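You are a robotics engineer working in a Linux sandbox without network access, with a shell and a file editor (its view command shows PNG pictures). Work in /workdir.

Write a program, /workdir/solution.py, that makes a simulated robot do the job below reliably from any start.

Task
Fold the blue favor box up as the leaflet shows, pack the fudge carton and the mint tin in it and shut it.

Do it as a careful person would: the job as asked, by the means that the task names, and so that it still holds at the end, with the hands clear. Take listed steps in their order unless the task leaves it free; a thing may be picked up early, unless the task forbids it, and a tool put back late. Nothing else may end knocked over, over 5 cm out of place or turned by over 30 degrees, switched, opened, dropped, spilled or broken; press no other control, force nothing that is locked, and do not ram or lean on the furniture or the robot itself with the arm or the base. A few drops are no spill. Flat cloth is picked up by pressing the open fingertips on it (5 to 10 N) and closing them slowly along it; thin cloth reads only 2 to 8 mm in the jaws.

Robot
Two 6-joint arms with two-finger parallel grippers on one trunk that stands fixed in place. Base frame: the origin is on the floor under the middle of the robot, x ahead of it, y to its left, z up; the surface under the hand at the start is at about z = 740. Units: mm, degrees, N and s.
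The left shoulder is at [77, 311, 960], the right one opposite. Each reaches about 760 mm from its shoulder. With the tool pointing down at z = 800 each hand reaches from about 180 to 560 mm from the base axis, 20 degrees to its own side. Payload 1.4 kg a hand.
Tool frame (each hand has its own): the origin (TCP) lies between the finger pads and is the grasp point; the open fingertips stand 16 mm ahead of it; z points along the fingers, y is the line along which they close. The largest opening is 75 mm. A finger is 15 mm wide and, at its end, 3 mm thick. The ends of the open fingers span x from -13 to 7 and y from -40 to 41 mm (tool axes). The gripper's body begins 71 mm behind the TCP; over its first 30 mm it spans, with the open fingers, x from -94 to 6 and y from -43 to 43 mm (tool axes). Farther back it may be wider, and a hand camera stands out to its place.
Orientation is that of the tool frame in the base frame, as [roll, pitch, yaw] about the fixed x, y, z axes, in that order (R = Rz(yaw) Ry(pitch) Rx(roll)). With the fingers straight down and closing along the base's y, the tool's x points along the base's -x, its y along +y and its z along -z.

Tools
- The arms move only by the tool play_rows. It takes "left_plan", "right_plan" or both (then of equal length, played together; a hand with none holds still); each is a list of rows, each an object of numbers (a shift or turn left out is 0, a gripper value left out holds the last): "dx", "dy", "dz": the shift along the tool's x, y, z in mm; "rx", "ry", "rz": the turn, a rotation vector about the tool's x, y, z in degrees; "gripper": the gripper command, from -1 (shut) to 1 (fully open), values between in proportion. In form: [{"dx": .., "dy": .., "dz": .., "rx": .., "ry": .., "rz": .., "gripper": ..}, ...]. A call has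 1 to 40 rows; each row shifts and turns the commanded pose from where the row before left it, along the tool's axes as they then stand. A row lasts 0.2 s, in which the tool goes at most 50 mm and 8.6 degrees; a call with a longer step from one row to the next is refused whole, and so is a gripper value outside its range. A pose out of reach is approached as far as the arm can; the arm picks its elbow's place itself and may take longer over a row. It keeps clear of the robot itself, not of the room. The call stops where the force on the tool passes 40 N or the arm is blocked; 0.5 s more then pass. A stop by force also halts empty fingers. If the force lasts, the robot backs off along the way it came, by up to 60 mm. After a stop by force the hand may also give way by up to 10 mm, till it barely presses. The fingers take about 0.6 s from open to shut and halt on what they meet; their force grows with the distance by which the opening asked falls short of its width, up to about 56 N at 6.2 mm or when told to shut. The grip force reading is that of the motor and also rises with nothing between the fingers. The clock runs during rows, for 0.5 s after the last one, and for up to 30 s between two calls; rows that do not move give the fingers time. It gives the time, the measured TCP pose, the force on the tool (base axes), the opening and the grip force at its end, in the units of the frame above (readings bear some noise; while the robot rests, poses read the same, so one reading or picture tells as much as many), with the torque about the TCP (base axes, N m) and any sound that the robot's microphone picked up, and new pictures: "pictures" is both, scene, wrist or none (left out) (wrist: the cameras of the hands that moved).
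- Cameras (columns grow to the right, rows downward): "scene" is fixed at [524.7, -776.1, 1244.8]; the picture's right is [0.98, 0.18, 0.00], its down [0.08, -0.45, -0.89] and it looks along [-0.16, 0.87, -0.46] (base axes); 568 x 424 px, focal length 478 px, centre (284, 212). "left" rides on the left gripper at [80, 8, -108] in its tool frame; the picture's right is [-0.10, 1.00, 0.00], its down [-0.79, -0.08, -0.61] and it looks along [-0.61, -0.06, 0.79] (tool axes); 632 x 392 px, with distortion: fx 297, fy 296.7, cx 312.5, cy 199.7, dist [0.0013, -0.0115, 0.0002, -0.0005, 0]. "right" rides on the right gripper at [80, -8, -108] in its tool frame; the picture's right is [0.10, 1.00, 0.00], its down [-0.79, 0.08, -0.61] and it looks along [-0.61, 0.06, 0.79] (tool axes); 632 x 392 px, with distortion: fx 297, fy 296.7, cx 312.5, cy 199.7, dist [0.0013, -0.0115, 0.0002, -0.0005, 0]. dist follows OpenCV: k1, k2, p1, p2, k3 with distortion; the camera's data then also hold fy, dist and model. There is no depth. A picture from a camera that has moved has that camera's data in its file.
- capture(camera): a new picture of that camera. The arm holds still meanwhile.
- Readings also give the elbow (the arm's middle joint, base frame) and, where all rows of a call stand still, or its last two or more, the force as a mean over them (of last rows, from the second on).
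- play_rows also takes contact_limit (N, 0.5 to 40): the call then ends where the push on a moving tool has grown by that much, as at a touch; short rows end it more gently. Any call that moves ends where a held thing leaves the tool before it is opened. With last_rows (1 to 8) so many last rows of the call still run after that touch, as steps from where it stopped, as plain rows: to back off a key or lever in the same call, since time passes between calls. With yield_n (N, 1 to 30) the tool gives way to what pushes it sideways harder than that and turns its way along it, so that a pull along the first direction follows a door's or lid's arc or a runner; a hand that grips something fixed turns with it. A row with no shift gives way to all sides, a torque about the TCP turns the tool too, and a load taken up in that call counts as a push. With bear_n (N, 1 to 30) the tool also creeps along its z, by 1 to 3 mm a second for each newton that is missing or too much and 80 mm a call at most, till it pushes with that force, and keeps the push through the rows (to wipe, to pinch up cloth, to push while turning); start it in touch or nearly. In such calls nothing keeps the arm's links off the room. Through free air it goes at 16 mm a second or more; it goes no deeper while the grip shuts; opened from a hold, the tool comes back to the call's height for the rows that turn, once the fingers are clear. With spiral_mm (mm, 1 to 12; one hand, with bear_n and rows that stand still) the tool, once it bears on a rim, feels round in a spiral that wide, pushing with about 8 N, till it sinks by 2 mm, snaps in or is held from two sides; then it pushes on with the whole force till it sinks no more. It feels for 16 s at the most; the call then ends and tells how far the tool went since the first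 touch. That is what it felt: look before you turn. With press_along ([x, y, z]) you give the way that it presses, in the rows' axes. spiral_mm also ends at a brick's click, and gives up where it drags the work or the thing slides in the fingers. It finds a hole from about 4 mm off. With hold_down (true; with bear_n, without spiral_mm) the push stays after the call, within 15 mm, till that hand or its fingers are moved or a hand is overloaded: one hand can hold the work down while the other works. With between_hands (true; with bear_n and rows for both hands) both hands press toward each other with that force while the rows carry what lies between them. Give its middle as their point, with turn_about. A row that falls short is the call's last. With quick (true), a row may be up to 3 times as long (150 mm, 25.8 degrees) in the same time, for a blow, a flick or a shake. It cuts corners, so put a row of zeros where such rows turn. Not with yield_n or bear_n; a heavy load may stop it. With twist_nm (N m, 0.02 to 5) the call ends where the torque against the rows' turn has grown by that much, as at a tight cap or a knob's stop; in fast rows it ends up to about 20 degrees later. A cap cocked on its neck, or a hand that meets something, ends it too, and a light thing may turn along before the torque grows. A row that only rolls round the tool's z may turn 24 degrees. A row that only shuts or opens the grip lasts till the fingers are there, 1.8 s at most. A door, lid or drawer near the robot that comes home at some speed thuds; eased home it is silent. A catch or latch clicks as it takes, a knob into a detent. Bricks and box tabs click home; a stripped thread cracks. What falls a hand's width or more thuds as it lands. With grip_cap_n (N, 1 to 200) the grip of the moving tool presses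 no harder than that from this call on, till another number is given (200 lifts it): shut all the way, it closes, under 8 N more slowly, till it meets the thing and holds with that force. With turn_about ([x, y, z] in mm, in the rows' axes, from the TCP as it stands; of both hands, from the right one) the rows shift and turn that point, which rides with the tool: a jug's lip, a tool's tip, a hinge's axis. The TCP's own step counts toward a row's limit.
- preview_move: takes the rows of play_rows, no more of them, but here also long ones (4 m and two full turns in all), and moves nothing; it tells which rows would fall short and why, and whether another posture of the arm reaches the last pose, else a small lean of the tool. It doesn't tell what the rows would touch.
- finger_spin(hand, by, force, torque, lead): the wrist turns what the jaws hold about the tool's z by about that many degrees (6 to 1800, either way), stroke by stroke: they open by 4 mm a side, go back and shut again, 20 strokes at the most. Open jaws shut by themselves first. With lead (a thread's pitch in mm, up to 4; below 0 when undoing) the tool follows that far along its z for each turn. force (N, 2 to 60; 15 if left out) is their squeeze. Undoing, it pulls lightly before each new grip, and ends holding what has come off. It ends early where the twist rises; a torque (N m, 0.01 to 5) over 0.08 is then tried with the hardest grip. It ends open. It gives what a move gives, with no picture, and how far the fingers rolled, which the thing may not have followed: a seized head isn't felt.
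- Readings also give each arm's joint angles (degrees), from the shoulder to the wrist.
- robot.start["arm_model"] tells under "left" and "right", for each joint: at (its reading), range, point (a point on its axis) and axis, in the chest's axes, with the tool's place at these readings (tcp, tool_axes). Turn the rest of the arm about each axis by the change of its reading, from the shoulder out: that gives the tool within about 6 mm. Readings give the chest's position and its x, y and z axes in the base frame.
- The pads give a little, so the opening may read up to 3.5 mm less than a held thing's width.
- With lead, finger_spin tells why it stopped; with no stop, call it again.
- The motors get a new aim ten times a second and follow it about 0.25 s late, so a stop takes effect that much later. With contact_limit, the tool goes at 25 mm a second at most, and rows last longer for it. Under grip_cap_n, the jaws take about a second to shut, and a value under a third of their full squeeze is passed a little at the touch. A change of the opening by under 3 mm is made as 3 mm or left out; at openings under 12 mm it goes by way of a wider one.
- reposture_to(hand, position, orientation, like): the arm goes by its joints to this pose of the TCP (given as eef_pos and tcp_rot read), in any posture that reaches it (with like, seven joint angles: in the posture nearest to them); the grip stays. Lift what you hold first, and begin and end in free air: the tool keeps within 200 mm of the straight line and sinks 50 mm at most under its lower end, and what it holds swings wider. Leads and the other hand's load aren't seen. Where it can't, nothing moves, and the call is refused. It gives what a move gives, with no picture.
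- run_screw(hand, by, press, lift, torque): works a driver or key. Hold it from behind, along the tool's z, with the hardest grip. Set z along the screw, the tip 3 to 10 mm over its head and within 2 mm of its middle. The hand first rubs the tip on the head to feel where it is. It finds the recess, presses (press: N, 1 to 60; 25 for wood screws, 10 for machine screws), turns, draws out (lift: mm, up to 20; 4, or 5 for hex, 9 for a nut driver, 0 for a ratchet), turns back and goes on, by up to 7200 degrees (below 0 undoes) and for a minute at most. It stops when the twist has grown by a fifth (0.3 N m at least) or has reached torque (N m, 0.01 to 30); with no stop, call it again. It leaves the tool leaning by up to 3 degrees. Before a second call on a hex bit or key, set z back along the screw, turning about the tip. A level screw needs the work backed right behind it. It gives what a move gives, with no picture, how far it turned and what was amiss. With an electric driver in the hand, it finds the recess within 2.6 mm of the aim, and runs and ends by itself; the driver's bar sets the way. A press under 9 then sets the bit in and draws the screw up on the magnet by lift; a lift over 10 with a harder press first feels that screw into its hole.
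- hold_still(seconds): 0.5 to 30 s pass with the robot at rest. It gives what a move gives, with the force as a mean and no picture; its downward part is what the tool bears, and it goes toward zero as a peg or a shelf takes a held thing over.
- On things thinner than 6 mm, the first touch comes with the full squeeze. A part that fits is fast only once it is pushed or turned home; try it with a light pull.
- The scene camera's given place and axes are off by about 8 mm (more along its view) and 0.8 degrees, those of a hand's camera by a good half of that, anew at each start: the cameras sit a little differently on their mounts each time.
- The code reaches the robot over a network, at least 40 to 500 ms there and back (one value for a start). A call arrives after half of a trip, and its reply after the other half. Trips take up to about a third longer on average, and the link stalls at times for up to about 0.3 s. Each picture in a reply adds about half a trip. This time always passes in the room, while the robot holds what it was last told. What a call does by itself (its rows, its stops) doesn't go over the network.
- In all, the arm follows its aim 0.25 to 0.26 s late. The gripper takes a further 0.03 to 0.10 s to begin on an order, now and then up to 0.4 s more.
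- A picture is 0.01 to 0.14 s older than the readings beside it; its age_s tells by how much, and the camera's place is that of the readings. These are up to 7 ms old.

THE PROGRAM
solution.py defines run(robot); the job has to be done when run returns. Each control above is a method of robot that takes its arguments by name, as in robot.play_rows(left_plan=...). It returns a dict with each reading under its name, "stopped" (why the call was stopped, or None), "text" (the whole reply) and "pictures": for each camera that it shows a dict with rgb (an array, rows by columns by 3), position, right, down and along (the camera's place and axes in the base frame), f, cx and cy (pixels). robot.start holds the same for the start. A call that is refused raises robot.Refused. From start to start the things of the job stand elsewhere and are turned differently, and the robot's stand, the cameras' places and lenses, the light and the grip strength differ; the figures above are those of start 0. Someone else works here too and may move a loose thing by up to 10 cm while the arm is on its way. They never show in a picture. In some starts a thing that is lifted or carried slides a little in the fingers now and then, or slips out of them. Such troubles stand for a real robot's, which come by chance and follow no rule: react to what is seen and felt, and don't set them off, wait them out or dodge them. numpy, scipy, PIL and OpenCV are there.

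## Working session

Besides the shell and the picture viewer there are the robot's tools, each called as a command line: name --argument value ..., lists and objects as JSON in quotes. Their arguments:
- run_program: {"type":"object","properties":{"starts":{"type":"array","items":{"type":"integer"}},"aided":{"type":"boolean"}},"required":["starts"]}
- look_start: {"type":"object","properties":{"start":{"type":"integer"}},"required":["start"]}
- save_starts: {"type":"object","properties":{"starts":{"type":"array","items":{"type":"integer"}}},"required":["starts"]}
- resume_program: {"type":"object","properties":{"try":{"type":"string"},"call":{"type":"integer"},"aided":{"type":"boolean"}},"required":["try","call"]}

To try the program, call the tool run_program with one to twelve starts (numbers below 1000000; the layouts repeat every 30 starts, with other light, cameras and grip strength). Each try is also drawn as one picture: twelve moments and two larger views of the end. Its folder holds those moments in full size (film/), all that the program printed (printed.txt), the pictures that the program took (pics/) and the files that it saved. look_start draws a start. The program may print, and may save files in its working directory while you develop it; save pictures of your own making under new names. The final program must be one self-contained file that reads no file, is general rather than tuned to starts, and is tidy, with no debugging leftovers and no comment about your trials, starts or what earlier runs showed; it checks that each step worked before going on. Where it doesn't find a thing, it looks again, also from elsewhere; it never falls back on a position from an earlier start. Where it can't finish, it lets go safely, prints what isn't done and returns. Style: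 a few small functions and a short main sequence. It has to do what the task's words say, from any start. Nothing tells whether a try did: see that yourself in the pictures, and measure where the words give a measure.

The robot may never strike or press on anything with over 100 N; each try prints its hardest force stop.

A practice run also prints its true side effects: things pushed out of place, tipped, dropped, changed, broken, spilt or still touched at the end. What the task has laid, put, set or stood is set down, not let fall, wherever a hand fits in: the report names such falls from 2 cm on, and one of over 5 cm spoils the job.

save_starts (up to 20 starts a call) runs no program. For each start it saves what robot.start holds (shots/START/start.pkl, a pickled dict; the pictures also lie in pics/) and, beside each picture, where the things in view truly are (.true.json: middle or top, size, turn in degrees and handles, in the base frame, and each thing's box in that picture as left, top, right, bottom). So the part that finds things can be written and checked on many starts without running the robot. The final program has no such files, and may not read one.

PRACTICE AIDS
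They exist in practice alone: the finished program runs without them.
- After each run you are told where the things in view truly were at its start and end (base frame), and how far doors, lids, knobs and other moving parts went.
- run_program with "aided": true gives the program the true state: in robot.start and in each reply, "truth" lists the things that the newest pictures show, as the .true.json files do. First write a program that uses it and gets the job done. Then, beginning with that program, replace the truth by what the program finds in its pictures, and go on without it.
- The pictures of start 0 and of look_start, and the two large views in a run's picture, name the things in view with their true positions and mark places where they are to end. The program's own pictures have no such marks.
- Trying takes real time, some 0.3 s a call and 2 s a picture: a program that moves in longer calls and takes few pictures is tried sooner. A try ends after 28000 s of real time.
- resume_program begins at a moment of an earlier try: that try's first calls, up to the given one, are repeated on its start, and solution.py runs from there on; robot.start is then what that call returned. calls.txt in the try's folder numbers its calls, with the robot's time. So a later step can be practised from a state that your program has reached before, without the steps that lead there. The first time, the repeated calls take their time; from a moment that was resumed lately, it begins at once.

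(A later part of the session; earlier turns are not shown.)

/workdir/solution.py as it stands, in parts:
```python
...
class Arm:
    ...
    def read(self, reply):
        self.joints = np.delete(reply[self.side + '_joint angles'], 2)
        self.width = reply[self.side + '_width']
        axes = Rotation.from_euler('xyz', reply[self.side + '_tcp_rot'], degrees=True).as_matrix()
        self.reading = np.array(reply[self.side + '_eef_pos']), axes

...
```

```bash
cd /workdir; cat src/d_sight.py src/e_rig.py
```

```text
# ---------------------------------------------------------------- sight

LABELS = {'fudge carton': (55, 36, 95), 'mint tin': (50, 50, 78)}  # length, width, per cent of that rectangle


class View:
    """One picture, with its colours sorted and the camera's place."""

    def __init__(self, picture, arm):
        self.lens, self.arm, self.joints = picture, arm, arm.joints - arm.BACKLASH * arm.way
        self.rgb = cv2.GaussianBlur(np.float32(picture['rgb'] * arm.gains), (0, 0), .7)
        self.contrast = self.rgb[..., 2] - self.rgb[..., 0]
        self.blue = self.contrast / (self.rgb[..., 2] + self.rgb[..., 0] + 30)
        grey = (self.blue < .14) & ((self.blue > -.1) | (self.rgb[..., 0] < 60))
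        grey = cv2.morphologyEx(np.uint8(grey), cv2.MORPH_OPEN, np.ones((7, 7)))
        self.hidden = cv2.dilate(grey, np.ones((7, 7))).astype(np.float32)  # the robot, mostly
        self.cover = np.where(self.blue > .2, 1, self.hidden - 1)
        axes = Rotation.from_matrix(np.array([picture[k] for k in ('right', 'down', 'along')]).T).as_matrix()
        tcp, tool = arm.reading
        self.mount = (picture['position'] - tcp) @ tool, tool.T @ axes

    def aim(self, errors):
        """Places the camera, given the errors of the arm and of the camera's mount."""
        self.tcp, self.tool = self.arm.chain(self.joints, errors[:12])[:2]
        self.eye = self.tcp + self.tool @ (self.mount[0] + errors[12:15])
        self.axes = self.tool @ turned(errors[15:]) @ self.mount[1]

    def project(self, points):
        local, lens = (points - self.eye) @ self.axes, self.lens
        x, y = np.moveaxis(local[..., :2] / np.maximum(local[..., 2:], 1e-3), -1, 0)
        k1, k2, p1, p2, k3 = lens.get('dist', [0] * 5)
        r2 = np.minimum(x * x + y * y, 2.5)
        scale = 1 + r2 * (k1 + r2 * (k2 + r2 * k3))
        x, y = x * scale + 2 * p1 * x * y + p2 * (r2 + 2 * x * x), y * scale + 2 * p2 * x * y + p1 * (r2 + 2 * y * y)
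        return np.stack([lens['f'] * x + lens['cx'], lens.get('fy', lens['f']) * y + lens['cy']], -1)

    @staticmethod
    def sample(image, pixels, outside=0., order=1):
        return map_coordinates(image, [pixels[..., 1], pixels[..., 0]], order=order, cval=outside)

    def overlap(self, places):
        """How many pixels within the card's outline are blue, less those that show the table."""
        mask = np.zeros(self.cover.shape, np.uint8)
        for corners, turn, shift in zip(CARD.corners, *places):
            cv2.fillConvexPoly(mask, np.int32(8 * self.project(corners @ turn.T + shift).clip(-2e3, 2e3)), 1, shift=3)
        return self.cover[mask > 0].sum()

    def edges(self, rims, places, reach):
        """The rim samples at which blue should end in this picture, and where it does so nearby.

        Gives those samples, their pixels, the direction out of the blue and the offset (or nan)."""
        points = CARD.put(rims, places)
        shown = self.sample(self.hidden, self.project(points), 1) == 0
        rims, points = rims[shown], points[shown]
        rays, distance = unit(points - self.eye), np.linalg.norm(points - self.eye, axis=1)
        along = np.einsum('nij,nj->ni', places[0][rims[:, 0].astype(int)], rims[:, 4:])
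        aside = unit(np.cross(rays, along)) * 1.2 / self.lens['f']
        (depth1, blue1), (depth2, blue2) = (CARD.cast(self.eye, rays + k * aside, places) for k in (1, -1))
        shown = (blue1 != blue2) & (CARD.cast(self.eye, rays, places)[0] > distance - 2)
        pixels = self.project(points[shown])
        out = unit(self.project(self.eye + (rays + aside * np.where(blue1, -1, 1)[:, None])[shown]) - pixels)
        steps = np.arange(-reach - 2, reach + 2.1, .5)
        line = pixels[:, None] + steps[:, None] * out[:, None]
        blue, contrast = self.sample(self.blue, line), self.sample(self.contrast, line)
        drop = contrast[:, 2:-6] - contrast[:, 6:-2]
        valid = (blue[:, :-8] > .2) & (blue[:, :-8] - blue[:, 7:-1] > .17) & (drop > 8)
        valid &= self.sample(self.hidden, line[:, 8:], 1) == 0
        best = (valid * drop * np.exp(-(steps[4:-4] / reach) ** 2)).argmax(1)
        weights = np.maximum(drop, 1e-3) ** 4 * (np.abs(np.arange(drop.shape[1]) - best[:, None]) <= 3)
        offsets = np.where(valid.any(1), weights @ steps[4:-4] / weights.sum(1), np.nan)
        return rims[shown], pixels, out, offsets

    def support(self, rims, places, reach):
        """The length of the rims that show in the picture, less that of those that should and don't."""
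        _, pixels, _, offsets = self.edges(rims, places, reach)
        crowd = np.exp(-np.sum((pixels[:, None] - pixels) ** 2, 2) / 128).sum(1)
        return 2.5 * np.sum((np.nan_to_num(np.exp(-2 * (offsets / reach) ** 2)) - .4) / crowd)

    def find(self, name, height=TABLE + 19):
        """At how many levels of brightness a thing's printed label shows, and its x, y and heading."""
        grid = np.stack(np.meshgrid(np.arange(150., 720), np.arange(-640, 640), [height]), -1)[:, :, 0]
        pixels, disc = self.project(grid), cv2.getStructuringElement(cv2.MORPH_ELLIPSE, (9, 9))
        white, blue = np.float32(self.sample(self.rgb.min(2), pixels)), self.sample(self.blue, pixels)
        paper, found = cv2.morphologyEx(white, cv2.MORPH_CLOSE, disc), []
        for level in np.geomspace(50, 245, 36):
            pale = cv2.morphologyEx(np.uint8(paper > level), cv2.MORPH_OPEN, disc)
            for contour in cv2.findContours(pale, cv2.RETR_LIST, cv2.CHAIN_APPROX_SIMPLE)[0]:
                middle, size, angle = cv2.minAreaRect(contour)
                shape = max(size) + 1, min(size) + 1, 100 * cv2.contourArea(contour) / (np.prod(size) + 1)
                if np.abs(np.subtract(shape, LABELS[name])) @ [1, 1, .5] < 14:
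                    label, angle = cv2.drawContours(0 * pale, [contour], 0, 1, -1) > 0, angle + 90 * (size[0] < size[1])
                    ends = self.sample(blue, middle + np.outer([-36, 36], [cos(angle), sin(angle)])) - blue[label].mean()
                    if np.mean(white[label] < .88 * paper[label]) > .1 and abs(blue[label].mean()) < .22:
                        found += [(*(grid[0, 0, :2] + middle), angle)] * int(name == 'mint tin' or ends.max() < -.12)
        return max([(0, 0, 0, 0)] + [(sum(np.hypot(x - a, y - b) < 4 for a, b, _ in found), x, y, angle)
                                     for x, y, angle in found])


class Sight:
    """A running estimate of the box's place, its hinge angles and the errors of both arms."""
    POSE, ANGLES = slice(0, 3), slice(3, 3 + len(NAMES))
    # For each arm: the errors of its joints, foot and camera mount, then what the posture adds to the joints'.
    ERRORS = dict(zip(SIDES, ANGLES.stop + np.arange(48).reshape(2, 24)))
    LASTING = [1, 1.2, 1.2, 3, 1.5, 2.5, 10, 3, 3, .5, .8, .1, 5, 4, 6, .4, .4, .4]
    PASSING = [.1, .12, .12, .25, .25, .3]

    def __init__(self):
        spread = np.r_[300, 300, 90, np.ones(len(NAMES)), (self.LASTING + self.PASSING) * 2]
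        self.state, self.covariance = np.zeros(len(spread)), np.diag(spread ** 2)
        self.random, self.found = np.random.default_rng(0), False

    def __getitem__(self, name):
        return self.state[3 + NAMES.index(name)]

    def __setitem__(self, name, angle):
        self.state[3 + NAMES.index(name)] = angle

    def doubt(self, name):
        return np.sqrt(self.covariance.diagonal()[3 + NAMES.index(name)])

    def forget(self, indices, spread):
        self.covariance[indices], self.covariance[:, indices] = 0, 0
        self.covariance[indices, indices] = np.square(spread)

    def loosen(self, views, moved):
        """Allows for what has changed since the last pictures."""
        self.covariance[self.POSE, self.POSE] += np.diag([moved, moved, moved / 3]) ** 2
        self.forget(np.arange(3, self.ANGLES.stop), np.clip(np.abs(self.state[self.ANGLES]) / 2, .2, 6))
        for view in views:
            passing = self.ERRORS[view.arm.side][18:]
            self.state[passing] = 0
            self.forget(passing, self.PASSING)

    def errors(self, state, arm):
        errors = state[self.ERRORS[arm.side]]
        return np.r_[errors[:6] + errors[18:], errors[6:18]]

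    def arrange(self, state, views):
        for view in views:
            view.aim(self.errors(state, view.arm))
        return CARD.places(state[self.POSE], state[self.ANGLES])

    def search(self, views, around, spread):
        """The state whose place of the box, within a spread, best covers the blue in the pictures."""
        self.arrange(self.state, views)
        u, v, z = CARD.put(CARD.faces, CARD.places(ZERO, self.state[self.ANGLES])).T
        poses = around + self.random.uniform(-1, 1, (20 * spread[0] + 500, 3)) * spread
        for step in (20, 12, 7, 4, 2):
            x, y, turn = poses.T[..., None]
            points = np.stack([x + u * cos(turn) - v * sin(turn), y + u * sin(turn) + v * cos(turn), z + 0 * x], -1)
            scores = sum(view.sample(view.cover, view.project(points), order=0).sum(1) for view in views)
            best = poses[np.argsort(-scores)[:40]]
            poses = np.r_[best, np.repeat(best, 15, 0) + self.random.normal(0, step, (600, 3)) * [1, 1, .4]]
        return np.r_[best[0], self.state[3:]]

    def scan(self, state, views, names):
        """The angles of a chain of hinges that the pictures bear out best; a third one bends with the second."""
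        indices, state = [3 + NAMES.index(name) for name in names], state.copy()
        rims = CARD.rims[np.isin(CARD.rims[:, 0], CARD.carried(names[0]))]

        def chain(angles):
            first, second = angles
            if 'lid' in names:  # only a lid that is caught keeps the back wall upright
                return np.array([min(first, 91 if second > 60 else 54), second, np.interp(second, [5, 90], [58, 88])])
            return np.array([min(first, 91) if 'wall' in names[0] else first, second, second])[:len(names)]

        def score(angles, reach):
            state[indices] = chain(angles)
            places = self.arrange(state, views)
            surprise = np.abs(state - self.state)[indices].sum() / 30
            weight = .05 if names[1:] else .01
            return sum(view.support(rims, places, reach) + weight * view.overlap(places) for view in views) - surprise
        grid = np.arange(-50 if 'ear' in names[0] else 0, 112, 6. if names[1:] else 2.)
        tried = [np.array([first, second]) for first in grid for second in (grid if names[1:] else [0])]
        for reach in (9, 6, 4, 3):
            best = sorted(tried, key=lambda angles: -score(angles, reach))[:6]
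            tried = best + [angles + self.random.normal(0, reach * .5, 2) for angles in best * 6]
        return chain(best[0])

    def settle(self, state, misses, noise):
        """One Gauss-Newton step toward the likeliest state; gives it and its covariance."""
        miss = misses(state)
        slopes = np.array([misses(state + step) - miss for step in np.eye(len(state)) * .01]).T / .01
        weights = 1 / (noise ** 2 + 4 * miss ** 2)
        known = np.linalg.inv(self.covariance)
        covariance = np.linalg.inv(slopes.T * weights @ slopes + known)
        return state - covariance @ (slopes.T @ (weights * miss) + known @ (state - self.state)), covariance

    def fit(self, state, views, reaches):
        """Draws the model onto the pictures' edges; gives it, its covariance and the share that matches."""
        for reach in reaches:
            places = self.arrange(state, views)
            found = [view.edges(CARD.rims, places, reach) for view in views]
            offsets = np.concatenate([edge[3] for edge in found])

            def misses(trial):
                places = self.arrange(trial, views)
                moves = [np.sum((view.project(CARD.put(rims, places)) - pixels) * out, 1)
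                         for view, (rims, pixels, out, _) in zip(views, found)]
                return (np.concatenate(moves) - offsets)[np.isfinite(offsets)]
            state, covariance = self.settle(state, misses, .5 + reach / 2)
        return state, covariance, np.sum(np.abs(offsets) < 1.5) / (len(offsets) + 10)

    def guesses(self, views):
        """States from which to start a fit, in rounds that trust the last estimate less and less."""
        if self.found:
            yield [self.state, self.search(views, self.state[self.POSE], (40, 40, 12))]
        turns = (-20, 0, 0, 20) if self.found else range(0, 360, 60)
        yield [self.search(views, (430, 0, self.state[2] + turn), (200, 350, 30)) for turn in turns]

    def observe(self, views, moved, folded=(), least=.55):
        """Updates the estimate from pictures; folded names the hinges whose angles are in doubt."""
        self.loosen(views, moved)
        for guesses in self.guesses(views):
            state = max((self.fit(guess, views, (24, 14, 8, 4)) for guess in guesses), key=lambda fit: fit[2])[0]
            if folded:
                indices = [3 + NAMES.index(name) for name in folded]
                self.state[indices] = state[indices] = self.scan(state, views, list(folded))
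                self.forget(indices, 6)
            if np.abs(state - self.state)[self.POSE].max() > 25:
                self.state[self.POSE] = state[self.POSE]
                self.forget([0, 1, 2], [30, 30, 10])
            state, covariance, self.match = self.fit(state, views, (8, 4, 3))
            if self.match > least:
                self.state, self.covariance, self.found = state, covariance, True
                return True
        return False

    def sight_fingers(self, views):
        """Calibrates a camera's mount by the open fingertips, which stay dark in all of its pictures."""
        view, light = views[0], np.max([view.rgb for view in views], axis=(0, 3))

        def tips(state):
            self.arrange(state, [view])
            return view.project(view.tcp + np.array([[5.2, -39.6, 15.5], [5.2, 39.6, 15.5]]) @ view.tool.T)
        seen = []
        for left, top in np.round(tips(self.state) - 25).astype(int):
            window = cv2.resize(light[top:top + 60, left:left + 50], None, fx=4, fy=4, interpolation=cv2.INTER_CUBIC)
            dark = window < (np.percentile(window, 5) + np.median(window[:60])) / 2
            labels, stats = cv2.connectedComponentsWithStats(np.uint8(dark))[1:3]
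            rows, columns = np.nonzero(labels == 1 + stats[1:, cv2.CC_STAT_AREA].argmax())
            seen.append((left - .4 + columns[rows < rows.min() + 6].mean() / 4, top - .5 + rows.min() / 4))
        state = self.state
        for noise in (20, 5, 1, .4):
            state, covariance = self.settle(state, lambda trial: (tips(trial) - seen).ravel(), noise)
        self.state, self.covariance = state, covariance

# ---------------------------------------------------------------- the robot

# The left hand's x, y, height, heading and pitch for looking over the table.
LOOKOUTS = (385, 150, 180, -70, -5), (330, 340, 160, 0, 8), (430, 330, 160, 0, -5), (460, 190, 150, 10, -20)
MORE_LOOKOUTS = (370, 250, 170, 0, 0), (310, 250, 170, 0, 8), (510, 250, 190, 0, -16), (310, 410, 170, 0, 8)


class Rig:
    """Moves both arms through waypoints and keeps the estimate of the box up to date."""

    def __init__(self, robot):
        self.robot, self.sight, self.clicks = robot, Sight(), 0
        self.places, self.extra = {}, Counter()  # where the things were last seen; how much farther creases are bent
        self.left, self.right = self.arms = [Arm(robot.start, side) for side in SIDES]

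    def take(self, reply):
        for arm in self.arms:
            arm.read(reply)
        self.clicks += sum(line.count('click') for line in reply['text'].splitlines() if 'heard' in line)
        return reply

    def play(self, ticks, **options):
        """Plays ticks, each of which gives some arms a joint command and an opening."""
        arms, done = {arm for tick in ticks for arm in tick}, 0
        while done < len(ticks):
            plans, origins = {arm: [] for arm in arms}, []
            while done < len(ticks) and len(origins) < 32:
                for arm, order in ticks[done].items():
                    plans[arm] += arm.rows(*order)
                origins += [done] * max(1, max(map(len, plans.values())) - len(origins))
                for rows in plans.values():
                    rows += [{'dx': 0.} for _ in range(len(origins) - len(rows))]
                done += 1
            reply = self.take(self.robot.play_rows(**{a.side + '_plan': p for a, p in plans.items()}, **options))
            stop = reply['stopped'] or ''
            halted = [arm for arm in self.arms if stop or f'{arm.side} hand out of reach' in reply['text']]
            for arm in halted:
                arm.sent = arm.reading  # the robot goes on from the measured pose
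            if 'left the tool' in stop:  # the caller checks what it holds; the rest is played again
                row = re.search(r'row (\d+)', stop)
                done, arms = origins[min(int(row[1]), len(origins)) - 1 if row else -1], self.arms
                for arm in arms:
                    ticks[done][arm] = next((t[arm] for t in ticks[done::-1] if arm in t), (arm.command, None))
            elif halted:
                raise Failed(stop or 'a hand could not follow its path')

    def move(self, paths, speed=20, turn=6, rest=1, fix=0):
        """Takes each arm through its waypoints at so many mm and degrees a row; fix trims the end."""
        ticks = []
        for stage in range(max(map(len, paths.values()))):
            ways = {arm: path[stage] for arm, path in paths.items() if stage < len(path)}
            count = max(arm.count(way, speed, turn) for arm, way in ways.items())
            ticks += [{arm: arm.advance(way, 1 / left) for arm, way in ways.items()} for left in range(count, 0, -1)]
        self.play(ticks + [{} for _ in range(rest)])
        for _ in range(fix):
            self.play([{arm: arm.nudge() for arm in paths}, {}])

    def travel(self, paths, **options):
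        paths = {arm: [arm.eased(way) for way in path] for arm, path in paths.items()}
        self.move(paths, **{'speed': 40, 'turn': 8, 'rest': 0, **options})

    def grip(self, arm, opening, **options):
        arm.opening = opening
        self.play([{arm: (arm.command, opening)}, {}, {}], **options)

    def wait(self, seconds):
        self.take(self.robot.hold_still(seconds=seconds))

    def views(self, arms):
        still = {arm.side + '_plan': [{'dx': 0.}] for arm in arms}
        pictures = self.take(self.robot.play_rows(**still, pictures='wrist'))['pictures']
        views = [View(pictures[arm.side], arm) for arm in arms]
        self.sight.arrange(self.sight.state, views)
        return views

    def learn(self, views, moved, folded=(), least=.55):
        seen = self.sight.observe(views, moved, folded, least)
        for arm in self.arms:
            arm.errors = self.sight.errors(self.sight.state, arm)[:12]
        return seen

    def hover(self, paths):
        """Goes near the card and corrects, by a close look, where the hands stand to it."""
        self.travel(paths, rest=1)
        before = self.sight.state[:3].copy()
        if not self.learn(self.views(list(paths)), 2, least=.4) or np.abs(self.sight.state[:3] - before).max() > 12:
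            raise Failed('the box is not where it was')

    def withdraw(self, arms, height=110):
        """Stops pushing, draws the fingers back along their length and lifts them."""
        paths = {}
        for arm in arms:
            point, axes = arm.goal[:2]
            back = point - axes[:, 2] * np.clip(TABLE + height - point[2], 0, 50)
            top = arm.eased(Way(np.r_[back[:2], max(back[2], TABLE + height)], axes))
            paths[arm] = [Way(point, axes), Way(back, axes), top]
        self.move(paths, speed=15, rest=0)

    def make_room(self, arm):
        """Parks the other hand."""
        self.travel({other: [Way(np.array([300, other.sign * 330, TABLE + 150]), DOWN)]
                     for other in self.arms if other is not arm})

    def overlook(self, x, y, z, swing, pitch, middle=0):
        """Takes both hands above the table, as mirror images about y = middle, and gives their pictures."""
        for arm in self.arms:
            arm.use(TIP)
        self.travel({arm: [Way(np.array([x, middle + arm.sign * y, TABLE + z]),
                               rot(Z, arm.sign * swing) @ rot(Y, pitch) @ DOWN)]
                     for arm in self.arms}, rest=1)
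        return self.views(self.arms)

    def survey(self, folded=()):
        """Finds the box's place and the named hinges' angles from above."""
        first = [*folded, 'base'][0]
        faces = CARD.faces[np.isin(CARD.faces[:, 0], CARD.carried(first))]
        for place in LOOKOUTS[1:]:
            middle = CARD.put(faces, self.sight.arrange(self.sight.state, []))[:, 1].mean()
            views = self.overlook(*LOOKOUTS[0], middle.clip(-130, 130))
            if self.learn(views, 15, folded) and self.sight.doubt(first) < 4:
                return
            more = self.overlook(*place)
            if self.learn(views + more, 15, folded):
                return
            self.learn(more, 15)
        raise Failed('the box is not to be seen')

    def recover(self):
        """Lets go, backs away and gives both arms a known commanded pose again."""
        for arm in self.arms:
            arm.restart()
            with suppress(Failed):
                self.grip(arm, min(arm.width + 12, 75), grip_cap_n=200)
        for arm in self.arms:
            with suppress(Failed):
                self.withdraw([arm], 160)
        for arm in self.arms:
            point, axes = arm.reading
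            angles = Rotation.from_matrix(axes).as_euler('xyz', degrees=True)
            with suppress(self.robot.Refused):
                self.take(self.robot.reposture_to(hand=arm.side, position=point.tolist(), orientation=angles.tolist(),
                                                  like=np.insert(arm.joints, 2, 0).tolist()))
            arm.restart()
            arm.sent = point, axes
```

```bash
cd /workdir; cat src/f_prep.py src/g_fold.py
```

```text
class Frame:
    """Axes on the box: x along a hinge, away from the robot, y inward, z up.

    The hand on the outer side is the worker, the other the holder; the left hand works in a mirror image."""

    def __init__(self, rig, origin, inward):
        self.sight, self.origin, self.inward = rig.sight, np.r_[origin, 0], np.r_[inward, 0]
        mirror = 1 if (rot(Z, self.sight.state[2]) @ self.inward)[1] > 0 else -1
        self.mirror, (self.holder, self.worker) = np.array([1, mirror, 1]), rig.arms[::mirror]

    def place(self):
        x, y, turn = self.sight.state[:3]
        inward = rot(Z, turn) @ self.inward
        return [x, y, TABLE] + rot(Z, turn) @ self.origin, np.c_[np.cross(inward, Z) * self.mirror[1], inward, Z]

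    def __call__(self, point, turn=np.eye(3), force=ZERO, opening=None):
        origin, axes = self.place()
        return Way(origin + axes @ point, axes @ turn @ DOWN * self.mirror, axes @ force, opening)

    def where(self, arm):
        origin, axes = self.place()
        return (arm.pose()[0] - origin) @ axes

    def lag(self, arm):
        return (arm.goal.point - arm.pose()[0]) @ self.place()[1]


def lifted(way, height, opening=None):
    return Way(way.point + height * Z, way.axes, ZERO, opening)


# ---------------------------------------------------------------- finding and moving things

def calibrate(rig):
    """Finds the flat blank, and by it and the fingertips the errors of the arms and their cameras."""
    for arm in rig.arms:
        rig.grip(arm, 75)
    pairs = [rig.overlook(*place) for place in LOOKOUTS]
    for views in zip(*pairs):
        rig.sight.sight_fingers(views)
    views = sorted(sum(pairs, []), key=lambda view: -np.sum(view.blue[:200] > .3))
    seen = [view.arm for view in views if rig.learn([view], 0)]
    if any(arm not in seen for arm in rig.arms):
        raise Failed('the blank is not to be seen')


def locate(rig, name):
    """The x, y and heading of the carton or the tin; the other one's label must not be taken for it."""
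    others, best = [place for other, place in rig.places.items() if other != name], (0,)
    for lookout in LOOKOUTS + MORE_LOOKOUTS:
        found = [view.find(name) for view in rig.overlook(*lookout)]
        best = max([best] + [seen for seen in found if all(np.hypot(*(place - seen[1:])[:2]) > 32 for place in others)])
        if best[0] > 5:
            break
    if best[0] < 2:
        raise Failed(f'the {name} is not to be seen')
    rig.places[name] = np.array(best[1:])
    return rig.places[name]


def grasp_at(arm, name, place):
    """The most upright grasp of a thing that the arm reaches."""
    outward = unit(np.r_[place[:2] - arm.pivots[0][:2], 0])
    along = place[2] if name == 'fudge carton' else heading(outward)
    along = heading(outward) + wrap(along - heading(outward), 180)
    for lean in range(0, 41, 4):
        axes = rot(np.cross(outward, Z), lean) @ rot(Z, along) @ DOWN
        way = Way(np.r_[place[:2], TABLE + 9] + axes[:, 2] * (5 - 18 * abs(axes[2, 1])), axes)
        if min(arm.margin(way), arm.margin(lifted(way, 70))) > 5:
            return way
    raise Failed(f'the {name} is out of reach')


def pick(rig, name, place):
    """Takes a thing by its sides, after a close look; gives the arm that holds it."""
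    arm = rig.left if place[1] > 0 else rig.right
    rig.make_room(arm)
    for _ in range(4):
        rig.travel({arm: [lifted(grasp_at(arm, name, place), 70, 75)]}, rest=1)
        votes, *seen = rig.views([arm])[0].find(name)
        if not votes:
            break
        shift, place = np.hypot(*(seen - place)[:2]), np.array(seen)
        if shift < 15:
            way = grasp_at(arm, name, place)
            rig.move({arm: [lifted(way, 25, LABELS[name][1] + 22), way]}, speed=12, fix=1)
            rig.grip(arm, 0, grip_cap_n=22)
            check_held(arm, name)
            return arm
    raise Failed(f'the {name} is not where it was')


def check_held(arm, name):
    if abs(arm.width - LABELS[name][1]) > 6:
        raise Failed(f'the {name} is not in the {arm.side} hand')


def carry_thing(rig, arm, name, path):
    for way in path:
        rig.travel({arm: [way]}, speed=20)
        check_held(arm, name)


def set_down(rig, arm, name, way):
    """Sets the held thing down, allowing for where it sits in the fingers, and lets go."""
    view = rig.views([arm])[0]
    tip = view.tcp + view.tool @ TIP
    votes, x, y, _ = view.find(name, tip[2] + 15)
    off = np.array([x - tip[0], y - tip[1], 0]) @ view.tool[:, 0]
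    way = way._replace(point=way.point - way.axes[:, 0] * (off if votes > 1 and abs(off) < 25 else 0))
    rig.move({arm: [Way(np.r_[way.point[:2], arm.goal.point[2]], way.axes), lifted(way, 8)]}, speed=10, fix=1)
    rig.move({arm: [way._replace(force=-3 * Z)]}, speed=5)
    rig.grip(arm, arm.width + 12, grip_cap_n=200)
    rig.withdraw([arm])


def is_aside(place):
    return abs(place[1]) > 385 and np.hypot(place[0] - 60, abs(place[1]) - 300) < 465


def set_aside(rig, name):
    """Moves a thing to a bare spot of the table beyond the room that the folding needs."""
    place = locate(rig, name)
    if is_aside(place):
        return True
    view = rig.overlook(*LOOKOUTS[1])[int(place[1] < 0)]
    patch = np.stack(np.meshgrid(np.arange(-60, 61, 10), np.arange(-45, 46, 10), [0]), -1)
    spots = [np.array([x, y * view.arm.sign, TABLE + 4]) for y in (415, 440) for x in (380, 330, 430, 290)]
    spot = max(spots, key=lambda spot: round(np.mean(view.sample(view.cover, view.project(spot + patch)) < 0), 1))
    arm = pick(rig, name, place)
    carry_thing(rig, arm, name, [lifted(arm.goal, 18), Way(spot + 18 * Z, DOWN)])
    set_down(rig, arm, name, Way(spot, DOWN))


def off_station(rig, station):
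    """How far the box has to be shifted and turned to stand at a station."""
    shift, turn = np.r_[station[:2] - rig.sight.state[:2], 0], wrap(station[2] - rig.sight.state[2])
    return shift, turn


def drag(rig, station):
    """Slides the flat blank toward a station under the fingertips: with one hand, or with both to turn it."""
    (x, y, now), turn = rig.sight.state[:3], off_station(rig, station)[1]
    middle = np.array([x, y, TABLE + 3]) - 50 * rot(Z, now) @ X
    shift = np.r_[station[:2], TABLE + 3] - 50 * rot(Z, station[2]) @ X - middle
    if np.linalg.norm(shift) > 45:
        turn, spots = 0, {rig.left if middle[1] > 0 else rig.right: ZERO}
        rig.make_room(*spots)
    else:
        turn = np.clip(turn, -50, 50)
        spots = {arm: 30 * rot(Z, now) @ X + arm.sign * 100 * rot(Z, -turn / 2) @ Y for arm in rig.arms}
    paths = {}
    for arm, spot in spots.items():
        points = np.array([middle + shift * k + rot(Z, turn * k) @ spot for k in np.linspace(0, 1, 7)])
        pulls = 4.5 * unit(np.gradient(points, axis=0)) - 6 * Z
        axes = rot(X, -25 * arm.sign) @ rot(Y, np.interp(points[:, 0].min(), [270, 370], [12, -12])) @ DOWN
        paths[arm] = [Way(points[0], axes), Way(points[0], axes, -6 * Z)] + [
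            Way(point, axes, pull) for point, pull in zip(points[1:], pulls[1:])] + [Way(points[-1], axes, -6 * Z)]
    rig.hover({arm: [lifted(path[0], 40, 0)] for arm, path in paths.items()})
    rig.move(paths, speed=10)
    rig.withdraw(paths, 60)
    rig.sight.state[:3] = *(middle + shift + 50 * rot(Z, now + turn) @ X)[:2], now + turn


def carry(rig, station):
    """Slides the box toward a station by a side, or by the front once the lid is up, as far as one grip allows."""
    (x, y, now), (shift, turn), choices = rig.sight.state[:3], off_station(rig, station), []
    for arm, spot, flip in product(rig.arms, [58 * X] if rig.sight['back wall'] > 15 else [89 * Y, -89 * Y], (90, -90)):
        path, margins = [], [np.inf]
        for k in np.linspace(0, 1, 9):
            axes = rot(Z, now + turn * k)
            way = Way([x, y, TABLE + 30] + shift * k + axes @ spot, axes @ rot(Z, heading(spot) + flip) @ DOWN)
            margins.append(arm.margin(lifted(way, 50)))
            if margins[-1] < 6:
                break
            path.append(way)
        choices.append((len(path), min(margins[:len(path) + 1]), arm, path))
    count, _, arm, path = max(choices, key=lambda choice: choice[:2])
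    if count < 2:
        raise Failed('the box is out of reach')
    rig.make_room(arm)
    rig.hover({arm: [lifted(path[0], 120, 50), lifted(path[0], 50)]})
    rig.move({arm: path[:1]}, speed=10, fix=1)
    rig.grip(arm, 0)
    rig.move({arm: path}, speed=10, turn=4, fix=1)
    rig.grip(arm, 50)
    rig.withdraw([arm], 80)
    rig.sight.state[:3] += np.r_[shift[:2], turn] * (count - 1) / 8


def bring(rig, station):
    """Gets the box to the station that suits the next step."""
    for _ in range(12):
        shift, turn = off_station(rig, station)
        if np.linalg.norm(shift) < (28 if rig.sight['back wall'] > 15 else 16) and abs(turn) < 6:
            return
        flat = min(rig.sight[f'{side} side'] for side in SIDES) < 65
        (drag if flat else carry)(rig, station)
        rig.survey()
    raise Failed('the box does not come to its place')


# ---------------------------------------------------------------- folding

def polar(angle, radius):
    """A point of a panel that stands at an angle on the frame's hinge."""
    return radius * np.array([0, -cos(angle), sin(angle)])


def normal(angle):
    return np.array([0, sin(angle), cos(angle)])


def lean(angle):
    return rot(Z, 7) @ rot(X, angle) @ rot(Y, 3)


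def hold(rig, frame, x, y, pitch=-5):
    """The holder pins the card to the table with its shut fingers, leaning away from the worker."""
    holder, away = frame.holder, rot(X, -35) @ rot(Y, pitch)
    rig.hover({holder: [frame([x, y, 110], away, opening=0), frame([x, y, 65], away)],
               frame.worker: [frame([0, -110, 120], lean(12), opening=75)]})
    rig.move({holder: [frame([x, y, 20], away)]}, rest=0)
    rig.move({holder: [frame([x, y, 4], away), frame([x, y, 4], away, -14 * Z)]}, speed=8)


def meet(rig, frame, width, push, height=0):
    """Slides the outer fingertip, so high over the table, up to a panel's edge; gives the table's height as felt."""
    worker, upright = frame.worker, lean(9)
    worker.use(frame.mirror * [-2, -28, 16])
    rig.hover({worker: [frame([0, -width - 15, z], upright, opening=56) for z in (45 + height, 30 + height)]})
    rig.move({worker: [frame([0, -width - 15, 15], upright), frame([0, -width - 15, 0], upright, -7 * Z)]}, speed=10)
    table = frame.where(worker)[2]
    if height:
        rig.move({worker: [frame([0, -width - 15, table + height], upright)]}, speed=5, rest=0)
    for down in [0] if height else [5, 3, 1]:  # a fingertip that clings to the table is eased
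        slide = [frame([0, 2 - width, table + height], upright, [0, push * share, -down]) for share in (.6, 1, 1, 1)]
        rig.move({worker: slide}, speed=5)
        if frame.where(worker)[1] > -width - 6:
            break
    return table


def lift(rig, frame, width, drop, top, stance):
    """Follows a panel's edge, which sticks to the pad, up its arc; drop is the edge's height over the fingertip.

    For each angle, stance gives the finger's lean and the forces along and across the panel."""
    worker, aim = frame.worker, frame.where(frame.worker)
    for _ in range(20):
        point = frame.where(worker) * [0, 1, 1]
        angle = heading([-point[1], point[2] + drop])
        if np.linalg.norm(point + drop * Z) < .65 * width or angle > top + 25:
            break
        if angle > top - 3:
            return
        ahead = min(top, angle + 700 / width)
        lag = np.clip((aim - point) @ normal(angle), -10, 25)
        aim = point + polar(ahead, width) - polar(angle, width) + lag * normal(ahead)
        tilt, along, across = stance(ahead)
        rig.move({worker: [frame(aim, lean(tilt), across * normal(ahead) - polar(ahead, along))]}, speed=6, rest=0)
    raise Failed('the panel slipped off the finger')


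def nip(rig, frame, width, top, stance):
    """Lifts a flat panel by the friction of a pad on its edge, far enough for it to stay off the table."""
    worker = frame.worker
    lift(rig, frame, width, -meet(rig, frame, width, 8), top, stance)
    rig.wait(2)
    away = Way(worker.goal.point + frame.place()[1] @ polar(top, 4), worker.goal.axes)
    rig.move({worker: [away, frame([0, -width - 20, 35], lean(9))]}, speed=10, rest=0)


def reach_under(rig, frame, width, rest, top, push, force):
    """Raises a panel that stands at the angle rest to the angle top; gives the table's height as felt."""
    drop = min(width * sin(rest), 14)
    table = meet(rig, frame, width * cos(rest), np.interp(rest, [25, 70], [6, 1]), width * sin(rest) - drop)
    lift(rig, frame, width, drop - table, top, lambda angle: (4, np.interp(angle, [25, 70], [push, 0]), force))
    return table


def overbend(rig, frame, width, table, top, moment):
    """Bends a steep panel over to the angle top, holds it there and eases off."""
    worker, hinge, angle, more, down = frame.worker, (table + 3) * Z, 65, 0, 0
    worker.use(frame.mirror * [-2, -22, 16])
    for _ in range(16):
        aim = min(top, angle + 30)
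        reach, tilt = width - np.interp(aim, [110, 150], [18, 11]), np.interp(aim, [60, 150], [4, 28])
        force = normal(aim) * (moment / reach + more) - down * Z
        rig.move({worker: [frame(hinge + polar(aim, reach), lean(tilt), force, 44)]}, speed=5, rest=3 * int(aim == top))
        _, y, z = frame.where(worker) - hinge
        angle = heading([-y, z]) % 360
        if angle > top - 1.5:
            break
        if aim > 135:
            down += min(2.5, .4 + .1 * (aim - angle))
        else:
            more += max(0, .06 * (aim - angle - 8))
    rig.wait(8)
    back = [frame(polar(angle, width - 10), lean(20)) for angle in np.linspace(top, 55, 5)]
    rig.move({worker: back + [frame([0, -width, 90], lean(20))]}, speed=10)


def crease(rig, name, hinge, inward, width, pin, top, moment):
    """Folds up a panel that lies on the table; one that fell just short before is bent farther."""
    frame = Frame(rig, hinge, inward)
    hold(rig, frame, *pin)
    rest = rig.sight[name]
    if rest > .45 * top:
        rig.extra[name] += max(3, top - (rest + 3) / .6)
    if rest < 8:
        nip(rig, frame, width, 36, lambda angle: (9 - .35 * angle, 8, moment / width))
        rest = rig.sight[name] = 13
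    table = reach_under(rig, frame, width, rest, 72, 6, moment / width)
    overbend(rig, frame, width, table, top + rig.extra[name], moment)
    rig.withdraw([frame.holder])
    rig.sight[name] = .6 * top


def fold_side(rig, side):
    crease(rig, f'{side} side', (0, -86.5 * SIDES[side]), (0, SIDES[side]), 51.3, (0, 100), 152, 130)
    rig.sight[f'{side} front ear'] = rig.sight[f'{side} back ear'] = -12  # the base bends them back a little


def fold_wing(rig, side):
    crease(rig, f'{side} lid wing', (-182, -82 * SIDES[side]), (0, SIDES[side]), 44.5, (8, 92, 12), 154, 90)


def fold_flap(rig):
    crease(rig, 'lid flap', (-225.6, 0), (1, 0), 44.4, (-28, 72), 90, 120)


def fold_ear(rig, side, end):
    """Grips an ear of a raised side and turns it in."""
    frame, name, start = Frame(rig, (0, 0), (-1, 0)), f'{side} {end} ear', rig.sight[f'{side} {end} ear']
    worker, far, back = frame.worker, SIDES[side] * frame.mirror[1] * -1, 1 if end == 'back' else -1

    def along(angle):
        return np.array([-far * sin(angle), back * cos(angle), 0])

    def at(angle, up=0, opening=None):
        point = [87.5 * far, 58 * back, 31 + up] + (43 + 3 * far) * along(angle)
        return frame(point, rot(Z, wrap(heading(along(75)), 180) + far * back * (max(angle, 25) - 75)), ZERO, opening)
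    hold(rig, frame, 0, 200 if end == 'back' else 90)
    rig.hover({worker: [at(start, 74, 64), at(start, 39)]})
    rig.move({worker: [at(start)]}, speed=10, fix=1)
    rig.move({worker: [at(max(start, 25), -2, 0)]}, speed=4, rest=3)
    if worker.width < 1:
        raise Failed(f'the {name} is not between the fingers')
    rig.move({worker: [at(angle) for angle in between(max(start, 25), 150, 10)]}, speed=8)
    rig.wait(8)
    rig.move({worker: [at(angle) for angle in between(150, 90, 4)]}, speed=8)
    rig.move({worker: [at(88, 1, 30)]}, rest=3)
    rig.withdraw(rig.arms)
    rig.sight[name] = 88


def on_inner_wall(front, top, reach):
    """A point so far beyond the front wall's upper edge, for these angles of that wall and of what follows it."""
    return 1.5 * Z + polar(front, 51.25) + polar(front + top, reach)


def lift_front(rig, frame, flat):
    """Lifts the front wall, with the wall top and the inner wall, far enough to stay off the table."""
    width = 106.5
    if flat:
        nip(rig, frame, width, 30, lambda angle: (9 - .8 * angle, 9, 1.5))
        rig.sight['wall top'] = 15
    reach_under(rig, frame, width, 7, 75, 3, 1.5)
    rig.move({frame.worker: [frame(polar(50, width), lean(10)), frame([0, -125, 100], lean(20))]}, speed=12, rest=0)
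    rig.withdraw([frame.holder])
    rig.sight['front wall'], rig.sight['wall top'] = 30, 25


def inner_finger(frame, point, tilt, opening, force=ZERO):
    return frame(point - rot(X, tilt) @ Y * opening / 2, rot(X, tilt), force, opening)


def roll_front(rig, frame, front, rest):
    """Stands the front wall up and rolls the inner wall over the ears, till the fingers straddle both."""
    worker, top = frame.worker, 52.75 * Z

    def behind(front, rest):
        angle = front + rest
        if rest > 75:  # a wall that has sprung back is pushed by the outer finger
            return inner_finger(frame, polar(front, 42) + 60 * rot(X, 35) @ Y, 35, 58, 2 * normal(front))
        point = on_inner_wall(front, rest, 38) - max(1.5, 25.5 - .3 * angle) * normal(angle)
        return inner_finger(frame, point, np.interp(angle, [90, 180], [25, 5]), 56, 2 * normal((front + angle) / 2))
    keys = [*np.linspace((front, rest), (50, 70), 5), (70, 72), (88, 72)]
    path = [behind(*angles) for angles in (keys if rest <= 75 else np.linspace((front, rest), (90, rest), 5))]
    away = Way(path[0].point - 18 * frame.place()[1][:, 1], path[0].axes)
    rig.hover({worker: [lifted(away, 70, 56), away]})
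    for way in path:
        rig.move({worker: [way]}, speed=6, rest=0)
    rig.move({worker: [inner_finger(frame, top + polar(a, 40) - 1.5 * normal(a), 45 - a / 4.5, 56, 4 * normal(a))
                       for a in (170, 180)]}, speed=6)
    for a in (15, 30, 45):
        point = top + 6.85 * Y + polar(180 + a, 36) - 1.5 * normal(180 + a)
        opening = point[1] + 1.5 + max(0, 10 - a / 3)
        rig.move({worker: [inner_finger(frame, point, max(0, 5 - a / 6), opening, [0, .8, -5 * cos(a)])]}, speed=4, rest=2)


def lock_front(rig, frame):
    """Pinches both walls together at their foot, where the tabs drag on the floor, and presses the tabs home."""
    worker, rig.clicks = frame.worker, 0

    def pinch(height, opening, down):
        rig.move({worker: [frame([0, max(3.5, opening / 2 - 2), height], force=[0, .8, -down], opening=opening)]}, speed=3, rest=3)
    for _ in range(3):
        pinch(5, 32, 4)
        pinch(7, 0, -1)
        if worker.width < 12:
            break
    for _ in range(3):
        pinch(7, 13, 0)
        pinch(28, 13, -2)
        pinch(26, 0, 0)
        rig.grip(worker, 0, grip_cap_n=10)
        for force in 10, 16, 22:
            pinch(20, 0, force)
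        pinch(18, 0, 0)
        rig.grip(worker, 13, grip_cap_n=200)
        if rig.clicks > 1:
            break
    rig.grip(worker, 40)


def fold_front(rig):
    frame, front, rest = Frame(rig, (61.5, 0), (-1, 0)), rig.sight['front wall'], rig.sight['wall top'] + rig.sight['inner wall']
    _, y, z = on_inner_wall(front, rest, 55)
    hold(rig, frame, 0, 82)
    if y < -60 and z < 35:
        return lift_front(rig, frame, z < 10)
    roll_front(rig, frame, front, rest)
    lock_front(rig, frame)
    rig.withdraw(rig.arms, 120)
    rig.sight['front wall'], rig.sight['wall top'], rig.sight['inner wall'] = 90, 84, 96
```

```bash
cd /workdir; cat src/h_shut.py src/i_main.py
```

```text
def on_lid(back, lid, reach, out):
    """A point so far along the lid and so far outside it, for these angles of the back wall and the lid."""
    return 1.5 * Z + polar(back, 51) + polar(back + lid, reach) - out * normal(back + lid)


def on_flap(back, lid, flap, reach, out=0):
    return on_lid(back, lid, 113.1, 0) + polar(back + lid + flap, reach) - out * normal(back + lid + flap)


def raise_back(rig):
    """Draws the back wall up by the lid's flap, so that wall and lid stay off the table."""
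    frame = Frame(rig, (-61.5, 0), (1, 0))
    worker, keys = frame.worker, [(0, 0, 72), (30, 5, 62), (55, 4, 50), (76, 0, 36), (40, 2, 60)]

    def at(angles, reach=17, opening=None):
        turn = rot(X, 90 - sum(angles)) @ rot(Y, -28)
        return frame(on_flap(*angles, reach), turn, normal(angles[0]) * min(1, angles[0] / 60), opening)
    hold(rig, frame, 0, 55)
    rig.hover({worker: [at(keys[0], 110, 60), at(keys[0], 70)]})
    rig.move({worker: [at(keys[0])]}, speed=10, fix=1)
    rig.grip(worker, 0)
    for start, end in zip(keys, keys[1:]):
        if end == keys[-1]:
            rig.wait(6)
        rig.move({worker: [at(angles) for angles in between(start, end, 5)]}, speed=12)
    rig.move({worker: [at(keys[-1], 17, 0), at(keys[-1], 20, 75), at(keys[-1], 55)]}, speed=2)
    rig.travel({worker: [frame([0, -130, 200], rot(X, 20) @ rot(Y, -30))]})
    rig.withdraw([frame.holder])
    rig.sight['back wall'] = 33


# ---------------------------------------------------------------- packing and shutting

# Each thing's place along the box, and how far toward the front it may lie and leave room for the flap.
PLACES = {'fudge carton': (36, 7), 'mint tin': (-34, 27)}


def pack(rig, name):
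    """Sets a thing into its half of the box, over the front wall or round the lid; true once it is seen there."""
    rig.survey()
    bring(rig, FOR_LID)
    place, frame = locate(rig, name), Frame(rig, (0, 0), (1, 0))
    (origin, axes), (half, room) = frame.place(), PLACES[name]
    x, y = (place[:2] - origin[:2]) @ axes[:2, :2]
    if abs(x) < 75 and -45 < y < room:
        return True
    arm = pick(rig, name, place)
    if np.hypot(x, y) < 170:
        rise, route = 74, []
    elif arm is rig.left:
        rise, route = 18, [(half, 145, 25), (half, 135, 78)]
    else:
        rise, route = 18, [(155, -280, 25), (155, -110, 25), (142, -20, 80)]
    *path, end = [frame(point, rot(Z, -90 * arm.sign)) for point in route + [(half, -3, 78), (half, -3, 7)]]
    carry_thing(rig, arm, name, [lifted(arm.goal, rise)] + path)
    set_down(rig, arm, name, end)


def push_lid(frame, back, lid, reach=80, out=3):
    """The worker's shut fingertips push on the outside of the lid."""
    angle = back + lid
    force = normal(angle) * (out < 5) * np.interp(angle, [50, 105], [1, 160 / reach])
    return frame(on_lid(back, lid, reach, out) - 20 * X, rot(X, np.interp(angle, [36, 110], [70, 45])) @ rot(Y, -17), force)


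def lower_lid(rig, frame):
    """Pushes the back wall upright and the lid over, while the holder keeps the box down by its front rim."""
    worker, holder, level = frame.worker, frame.holder, rot(X, -68)
    start = rig.sight['back wall'], rig.sight['lid']
    rig.hover({holder: [frame([0, 170, 110], level, opening=0), frame([0, 104, 75], level)]})
    under = push_lid(frame, *start, out=22)
    rig.travel({worker: [frame([0, -230, 200], rot(X, 40) @ rot(Y, -17), opening=0),
                         Way(under.point - 100 * frame.place()[1][:, 1], under.axes)]})
    rig.move({holder: [frame([0, 104, 62], level)], worker: [under]}, speed=12, fix=1)
    rig.move({holder: [frame([0, 104, 56], level, force) for force in ([0, 0, -6], [0, -5, -14])]}, speed=5)
    keys = start, (70, start[1] + 4), (88, start[1] + 10), (90, max(35, start[1] + 10)), (90, 55)
    for start, end in zip(keys, keys[1:]):
        rig.move({worker: [push_lid(frame, *angles) for angles in between(start, end, 3)]}, speed=8)
    rig.move({worker: [push_lid(frame, 90, 55)]}, fix=1)
    rig.move({holder: [frame([0, 104, 56], level, -5 * Z), frame([0, 106, 64], level), frame([0, 165, 70], level)]}, speed=8)
    rig.move({holder: [frame([0, 165, 115], level)]}, speed=10, rest=0)
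    rig.move({worker: [push_lid(frame, 90, 60, 52)]}, speed=5, fix=2)


def on_top(frame, lid, tilt, opening, force=ZERO, up=0):
    """One fingertip stands on the lid, the other toward the front."""
    point = on_lid(90, lid, 85, 1.5) + rot(X, -tilt) @ Y * opening / 2 + up * Z
    return frame(point, rot(X, -tilt) @ rot(Y, -5), force, opening)


def on_lid_and_flap(frame, lid, flap, force=ZERO, up=0):
    span = on_flap(90, lid, flap, 27, 1.5) - on_lid(90, lid, 85, 1.5)
    return on_top(frame, lid, -heading(span[1:]), np.linalg.norm(span) - 2, force, up)


def behind_box(frame, y, push=0, z=44):
    return frame([0, y, z], rot(X, 38) @ rot(Y, -12), [0, push, -.3 * push])


def tuck_flap(rig, frame):
    """One finger keeps the lid down, the other bends the flap in behind the front wall; the back is backed up."""
    backer, tucker, trim = frame.worker, frame.holder, -Z
    rig.move({tucker: [frame([0, 165, 150], rot(X, -30)), on_lid_and_flap(frame, 61, 60, up=22)]}, speed=15, fix=1)
    rig.move({tucker: [on_lid_and_flap(frame, 61, 66, trim)]}, speed=4)
    retreat = [push_lid(frame, 90, 61, 40, 18), behind_box(frame, -22, 0, 85), behind_box(frame, -22)]
    rig.move({backer: retreat}, speed=12, rest=0)
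    rig.move({backer: [behind_box(frame, -3)]}, speed=5, fix=1)
    for lid, flap, push in (61, 80, 1), (61, 96, 2), (62, 112, 2.5), (68, 111, 2.5), (72, 108, 2), (74, 106, 2):
        rig.move({tucker: [on_lid_and_flap(frame, lid, flap, trim + push * normal(90 + lid + flap))],
                  backer: [behind_box(frame, -3, push + 1)]}, speed=4, turn=3)
        trim = trim + frame.lag(tucker).clip(-6, 6) * [0, .08, .25]
    for lid, tilt, opening in (78, 16, 44), (87, -3, 50):
        rig.move({tucker: [on_top(frame, lid, tilt, opening, min(trim[2], -3) * Z)],
                  backer: [behind_box(frame, -3, 1.5)]}, speed=3, turn=3)


def shut(rig):
    """Brings the lid down with its flap inside, unless that is in already, and presses it flush."""
    frame = Frame(rig, (-61.5, 0), (1, 0))
    if rig.sight['back wall'] < 70:
        lower_lid(rig, frame)
        tuck_flap(rig, frame)
    else:
        rig.hover({frame.worker: [behind_box(frame, -60, 0, 120)], frame.holder: [on_top(frame, 90, -4, 38, up=70)]})
    rig.move({frame.holder: [on_top(frame, 88, -4, 38, -3 * Z), on_top(frame, 90, 0, 38, -5 * Z)]}, speed=3)
    rig.wait(8)
    rig.move({frame.worker: [behind_box(frame, -30), behind_box(frame, -60, 0, 120)]}, speed=15)
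    rig.withdraw([frame.holder], 170)
    rig.sight['back wall'], rig.sight['lid'], rig.sight['lid flap'] = 89, 90, 88


# ---------------------------------------------------------------- the job

# Stations: the x, y and heading of the box that give both hands room for a step.
FOR_SIDES, FOR_ENDS, FOR_WINGS, FOR_LID = np.array([[455, 0, 0], [345, 80, 90], [482, 0, 0], [362, 35, 98.]])


def attempt(rig, what, step, tries=4):
    """Repeats a step until it finds its aim met; after trouble the hands back off and look again."""
    for _ in range(tries):
        try:
            if step():
                return
        except (Failed, rig.robot.Refused) as trouble:
            print(f'Trouble while trying to {what}: {trouble}')
            rig.recover()
    raise Failed(f'could not {what}')


def fold(rig, station, least, action, *arguments):
    """Works on the card until the pictures show its hinges at these least angles."""
    def step():
        rig.survey(least)
        if all(rig.sight[name] >= angle for name, angle in least.items()):
            return True
        bring(rig, station)
        action(rig, *arguments)
    attempt(rig, 'fold the ' + ' and the '.join(least), step, 7)


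def run(robot):
    rig = Rig(robot)
    try:
        attempt(rig, 'find the blank', lambda: calibrate(rig) or True)
        for name in LABELS:
            attempt(rig, f'set the {name} aside', lambda: set_aside(rig, name), 6)
        for side in SIDES:
            fold(rig, FOR_SIDES, {f'{side} side': 82}, fold_side, side)
        for side in SIDES:
            fold(rig, FOR_ENDS, {f'{side} front ear': 80}, fold_ear, side, 'front')
        fold(rig, FOR_ENDS, {'front wall': 84, 'wall top': 40, 'inner wall': 40}, fold_front)
        for side in SIDES:
            fold(rig, FOR_ENDS, {f'{side} back ear': 78}, fold_ear, side, 'back')
        for side in SIDES:
            fold(rig, FOR_WINGS, {f'{side} lid wing': 87}, fold_wing, side)
        fold(rig, FOR_LID, {'lid flap': 42}, fold_flap)
        fold(rig, FOR_LID, {'back wall': 24}, raise_back)
        for name in LABELS:
            attempt(rig, f'pack the {name}', lambda: pack(rig, name), 6)
        fold(rig, FOR_LID, {'back wall': 80, 'lid': 78, 'lid flap': 0}, shut)
        print('The box is folded, packed and shut.')
    except Failed as trouble:
        print(f'The job is not finished: {trouble}.')
        with suppress(Failed, robot.Refused):
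            rig.recover()
```

```bash
cd /workdir; cat src/*.py > solution.py; python3 -c "exec(open('solution.py').read())"; cp solution.py clean_v1.py
```

```text
(no output)
```

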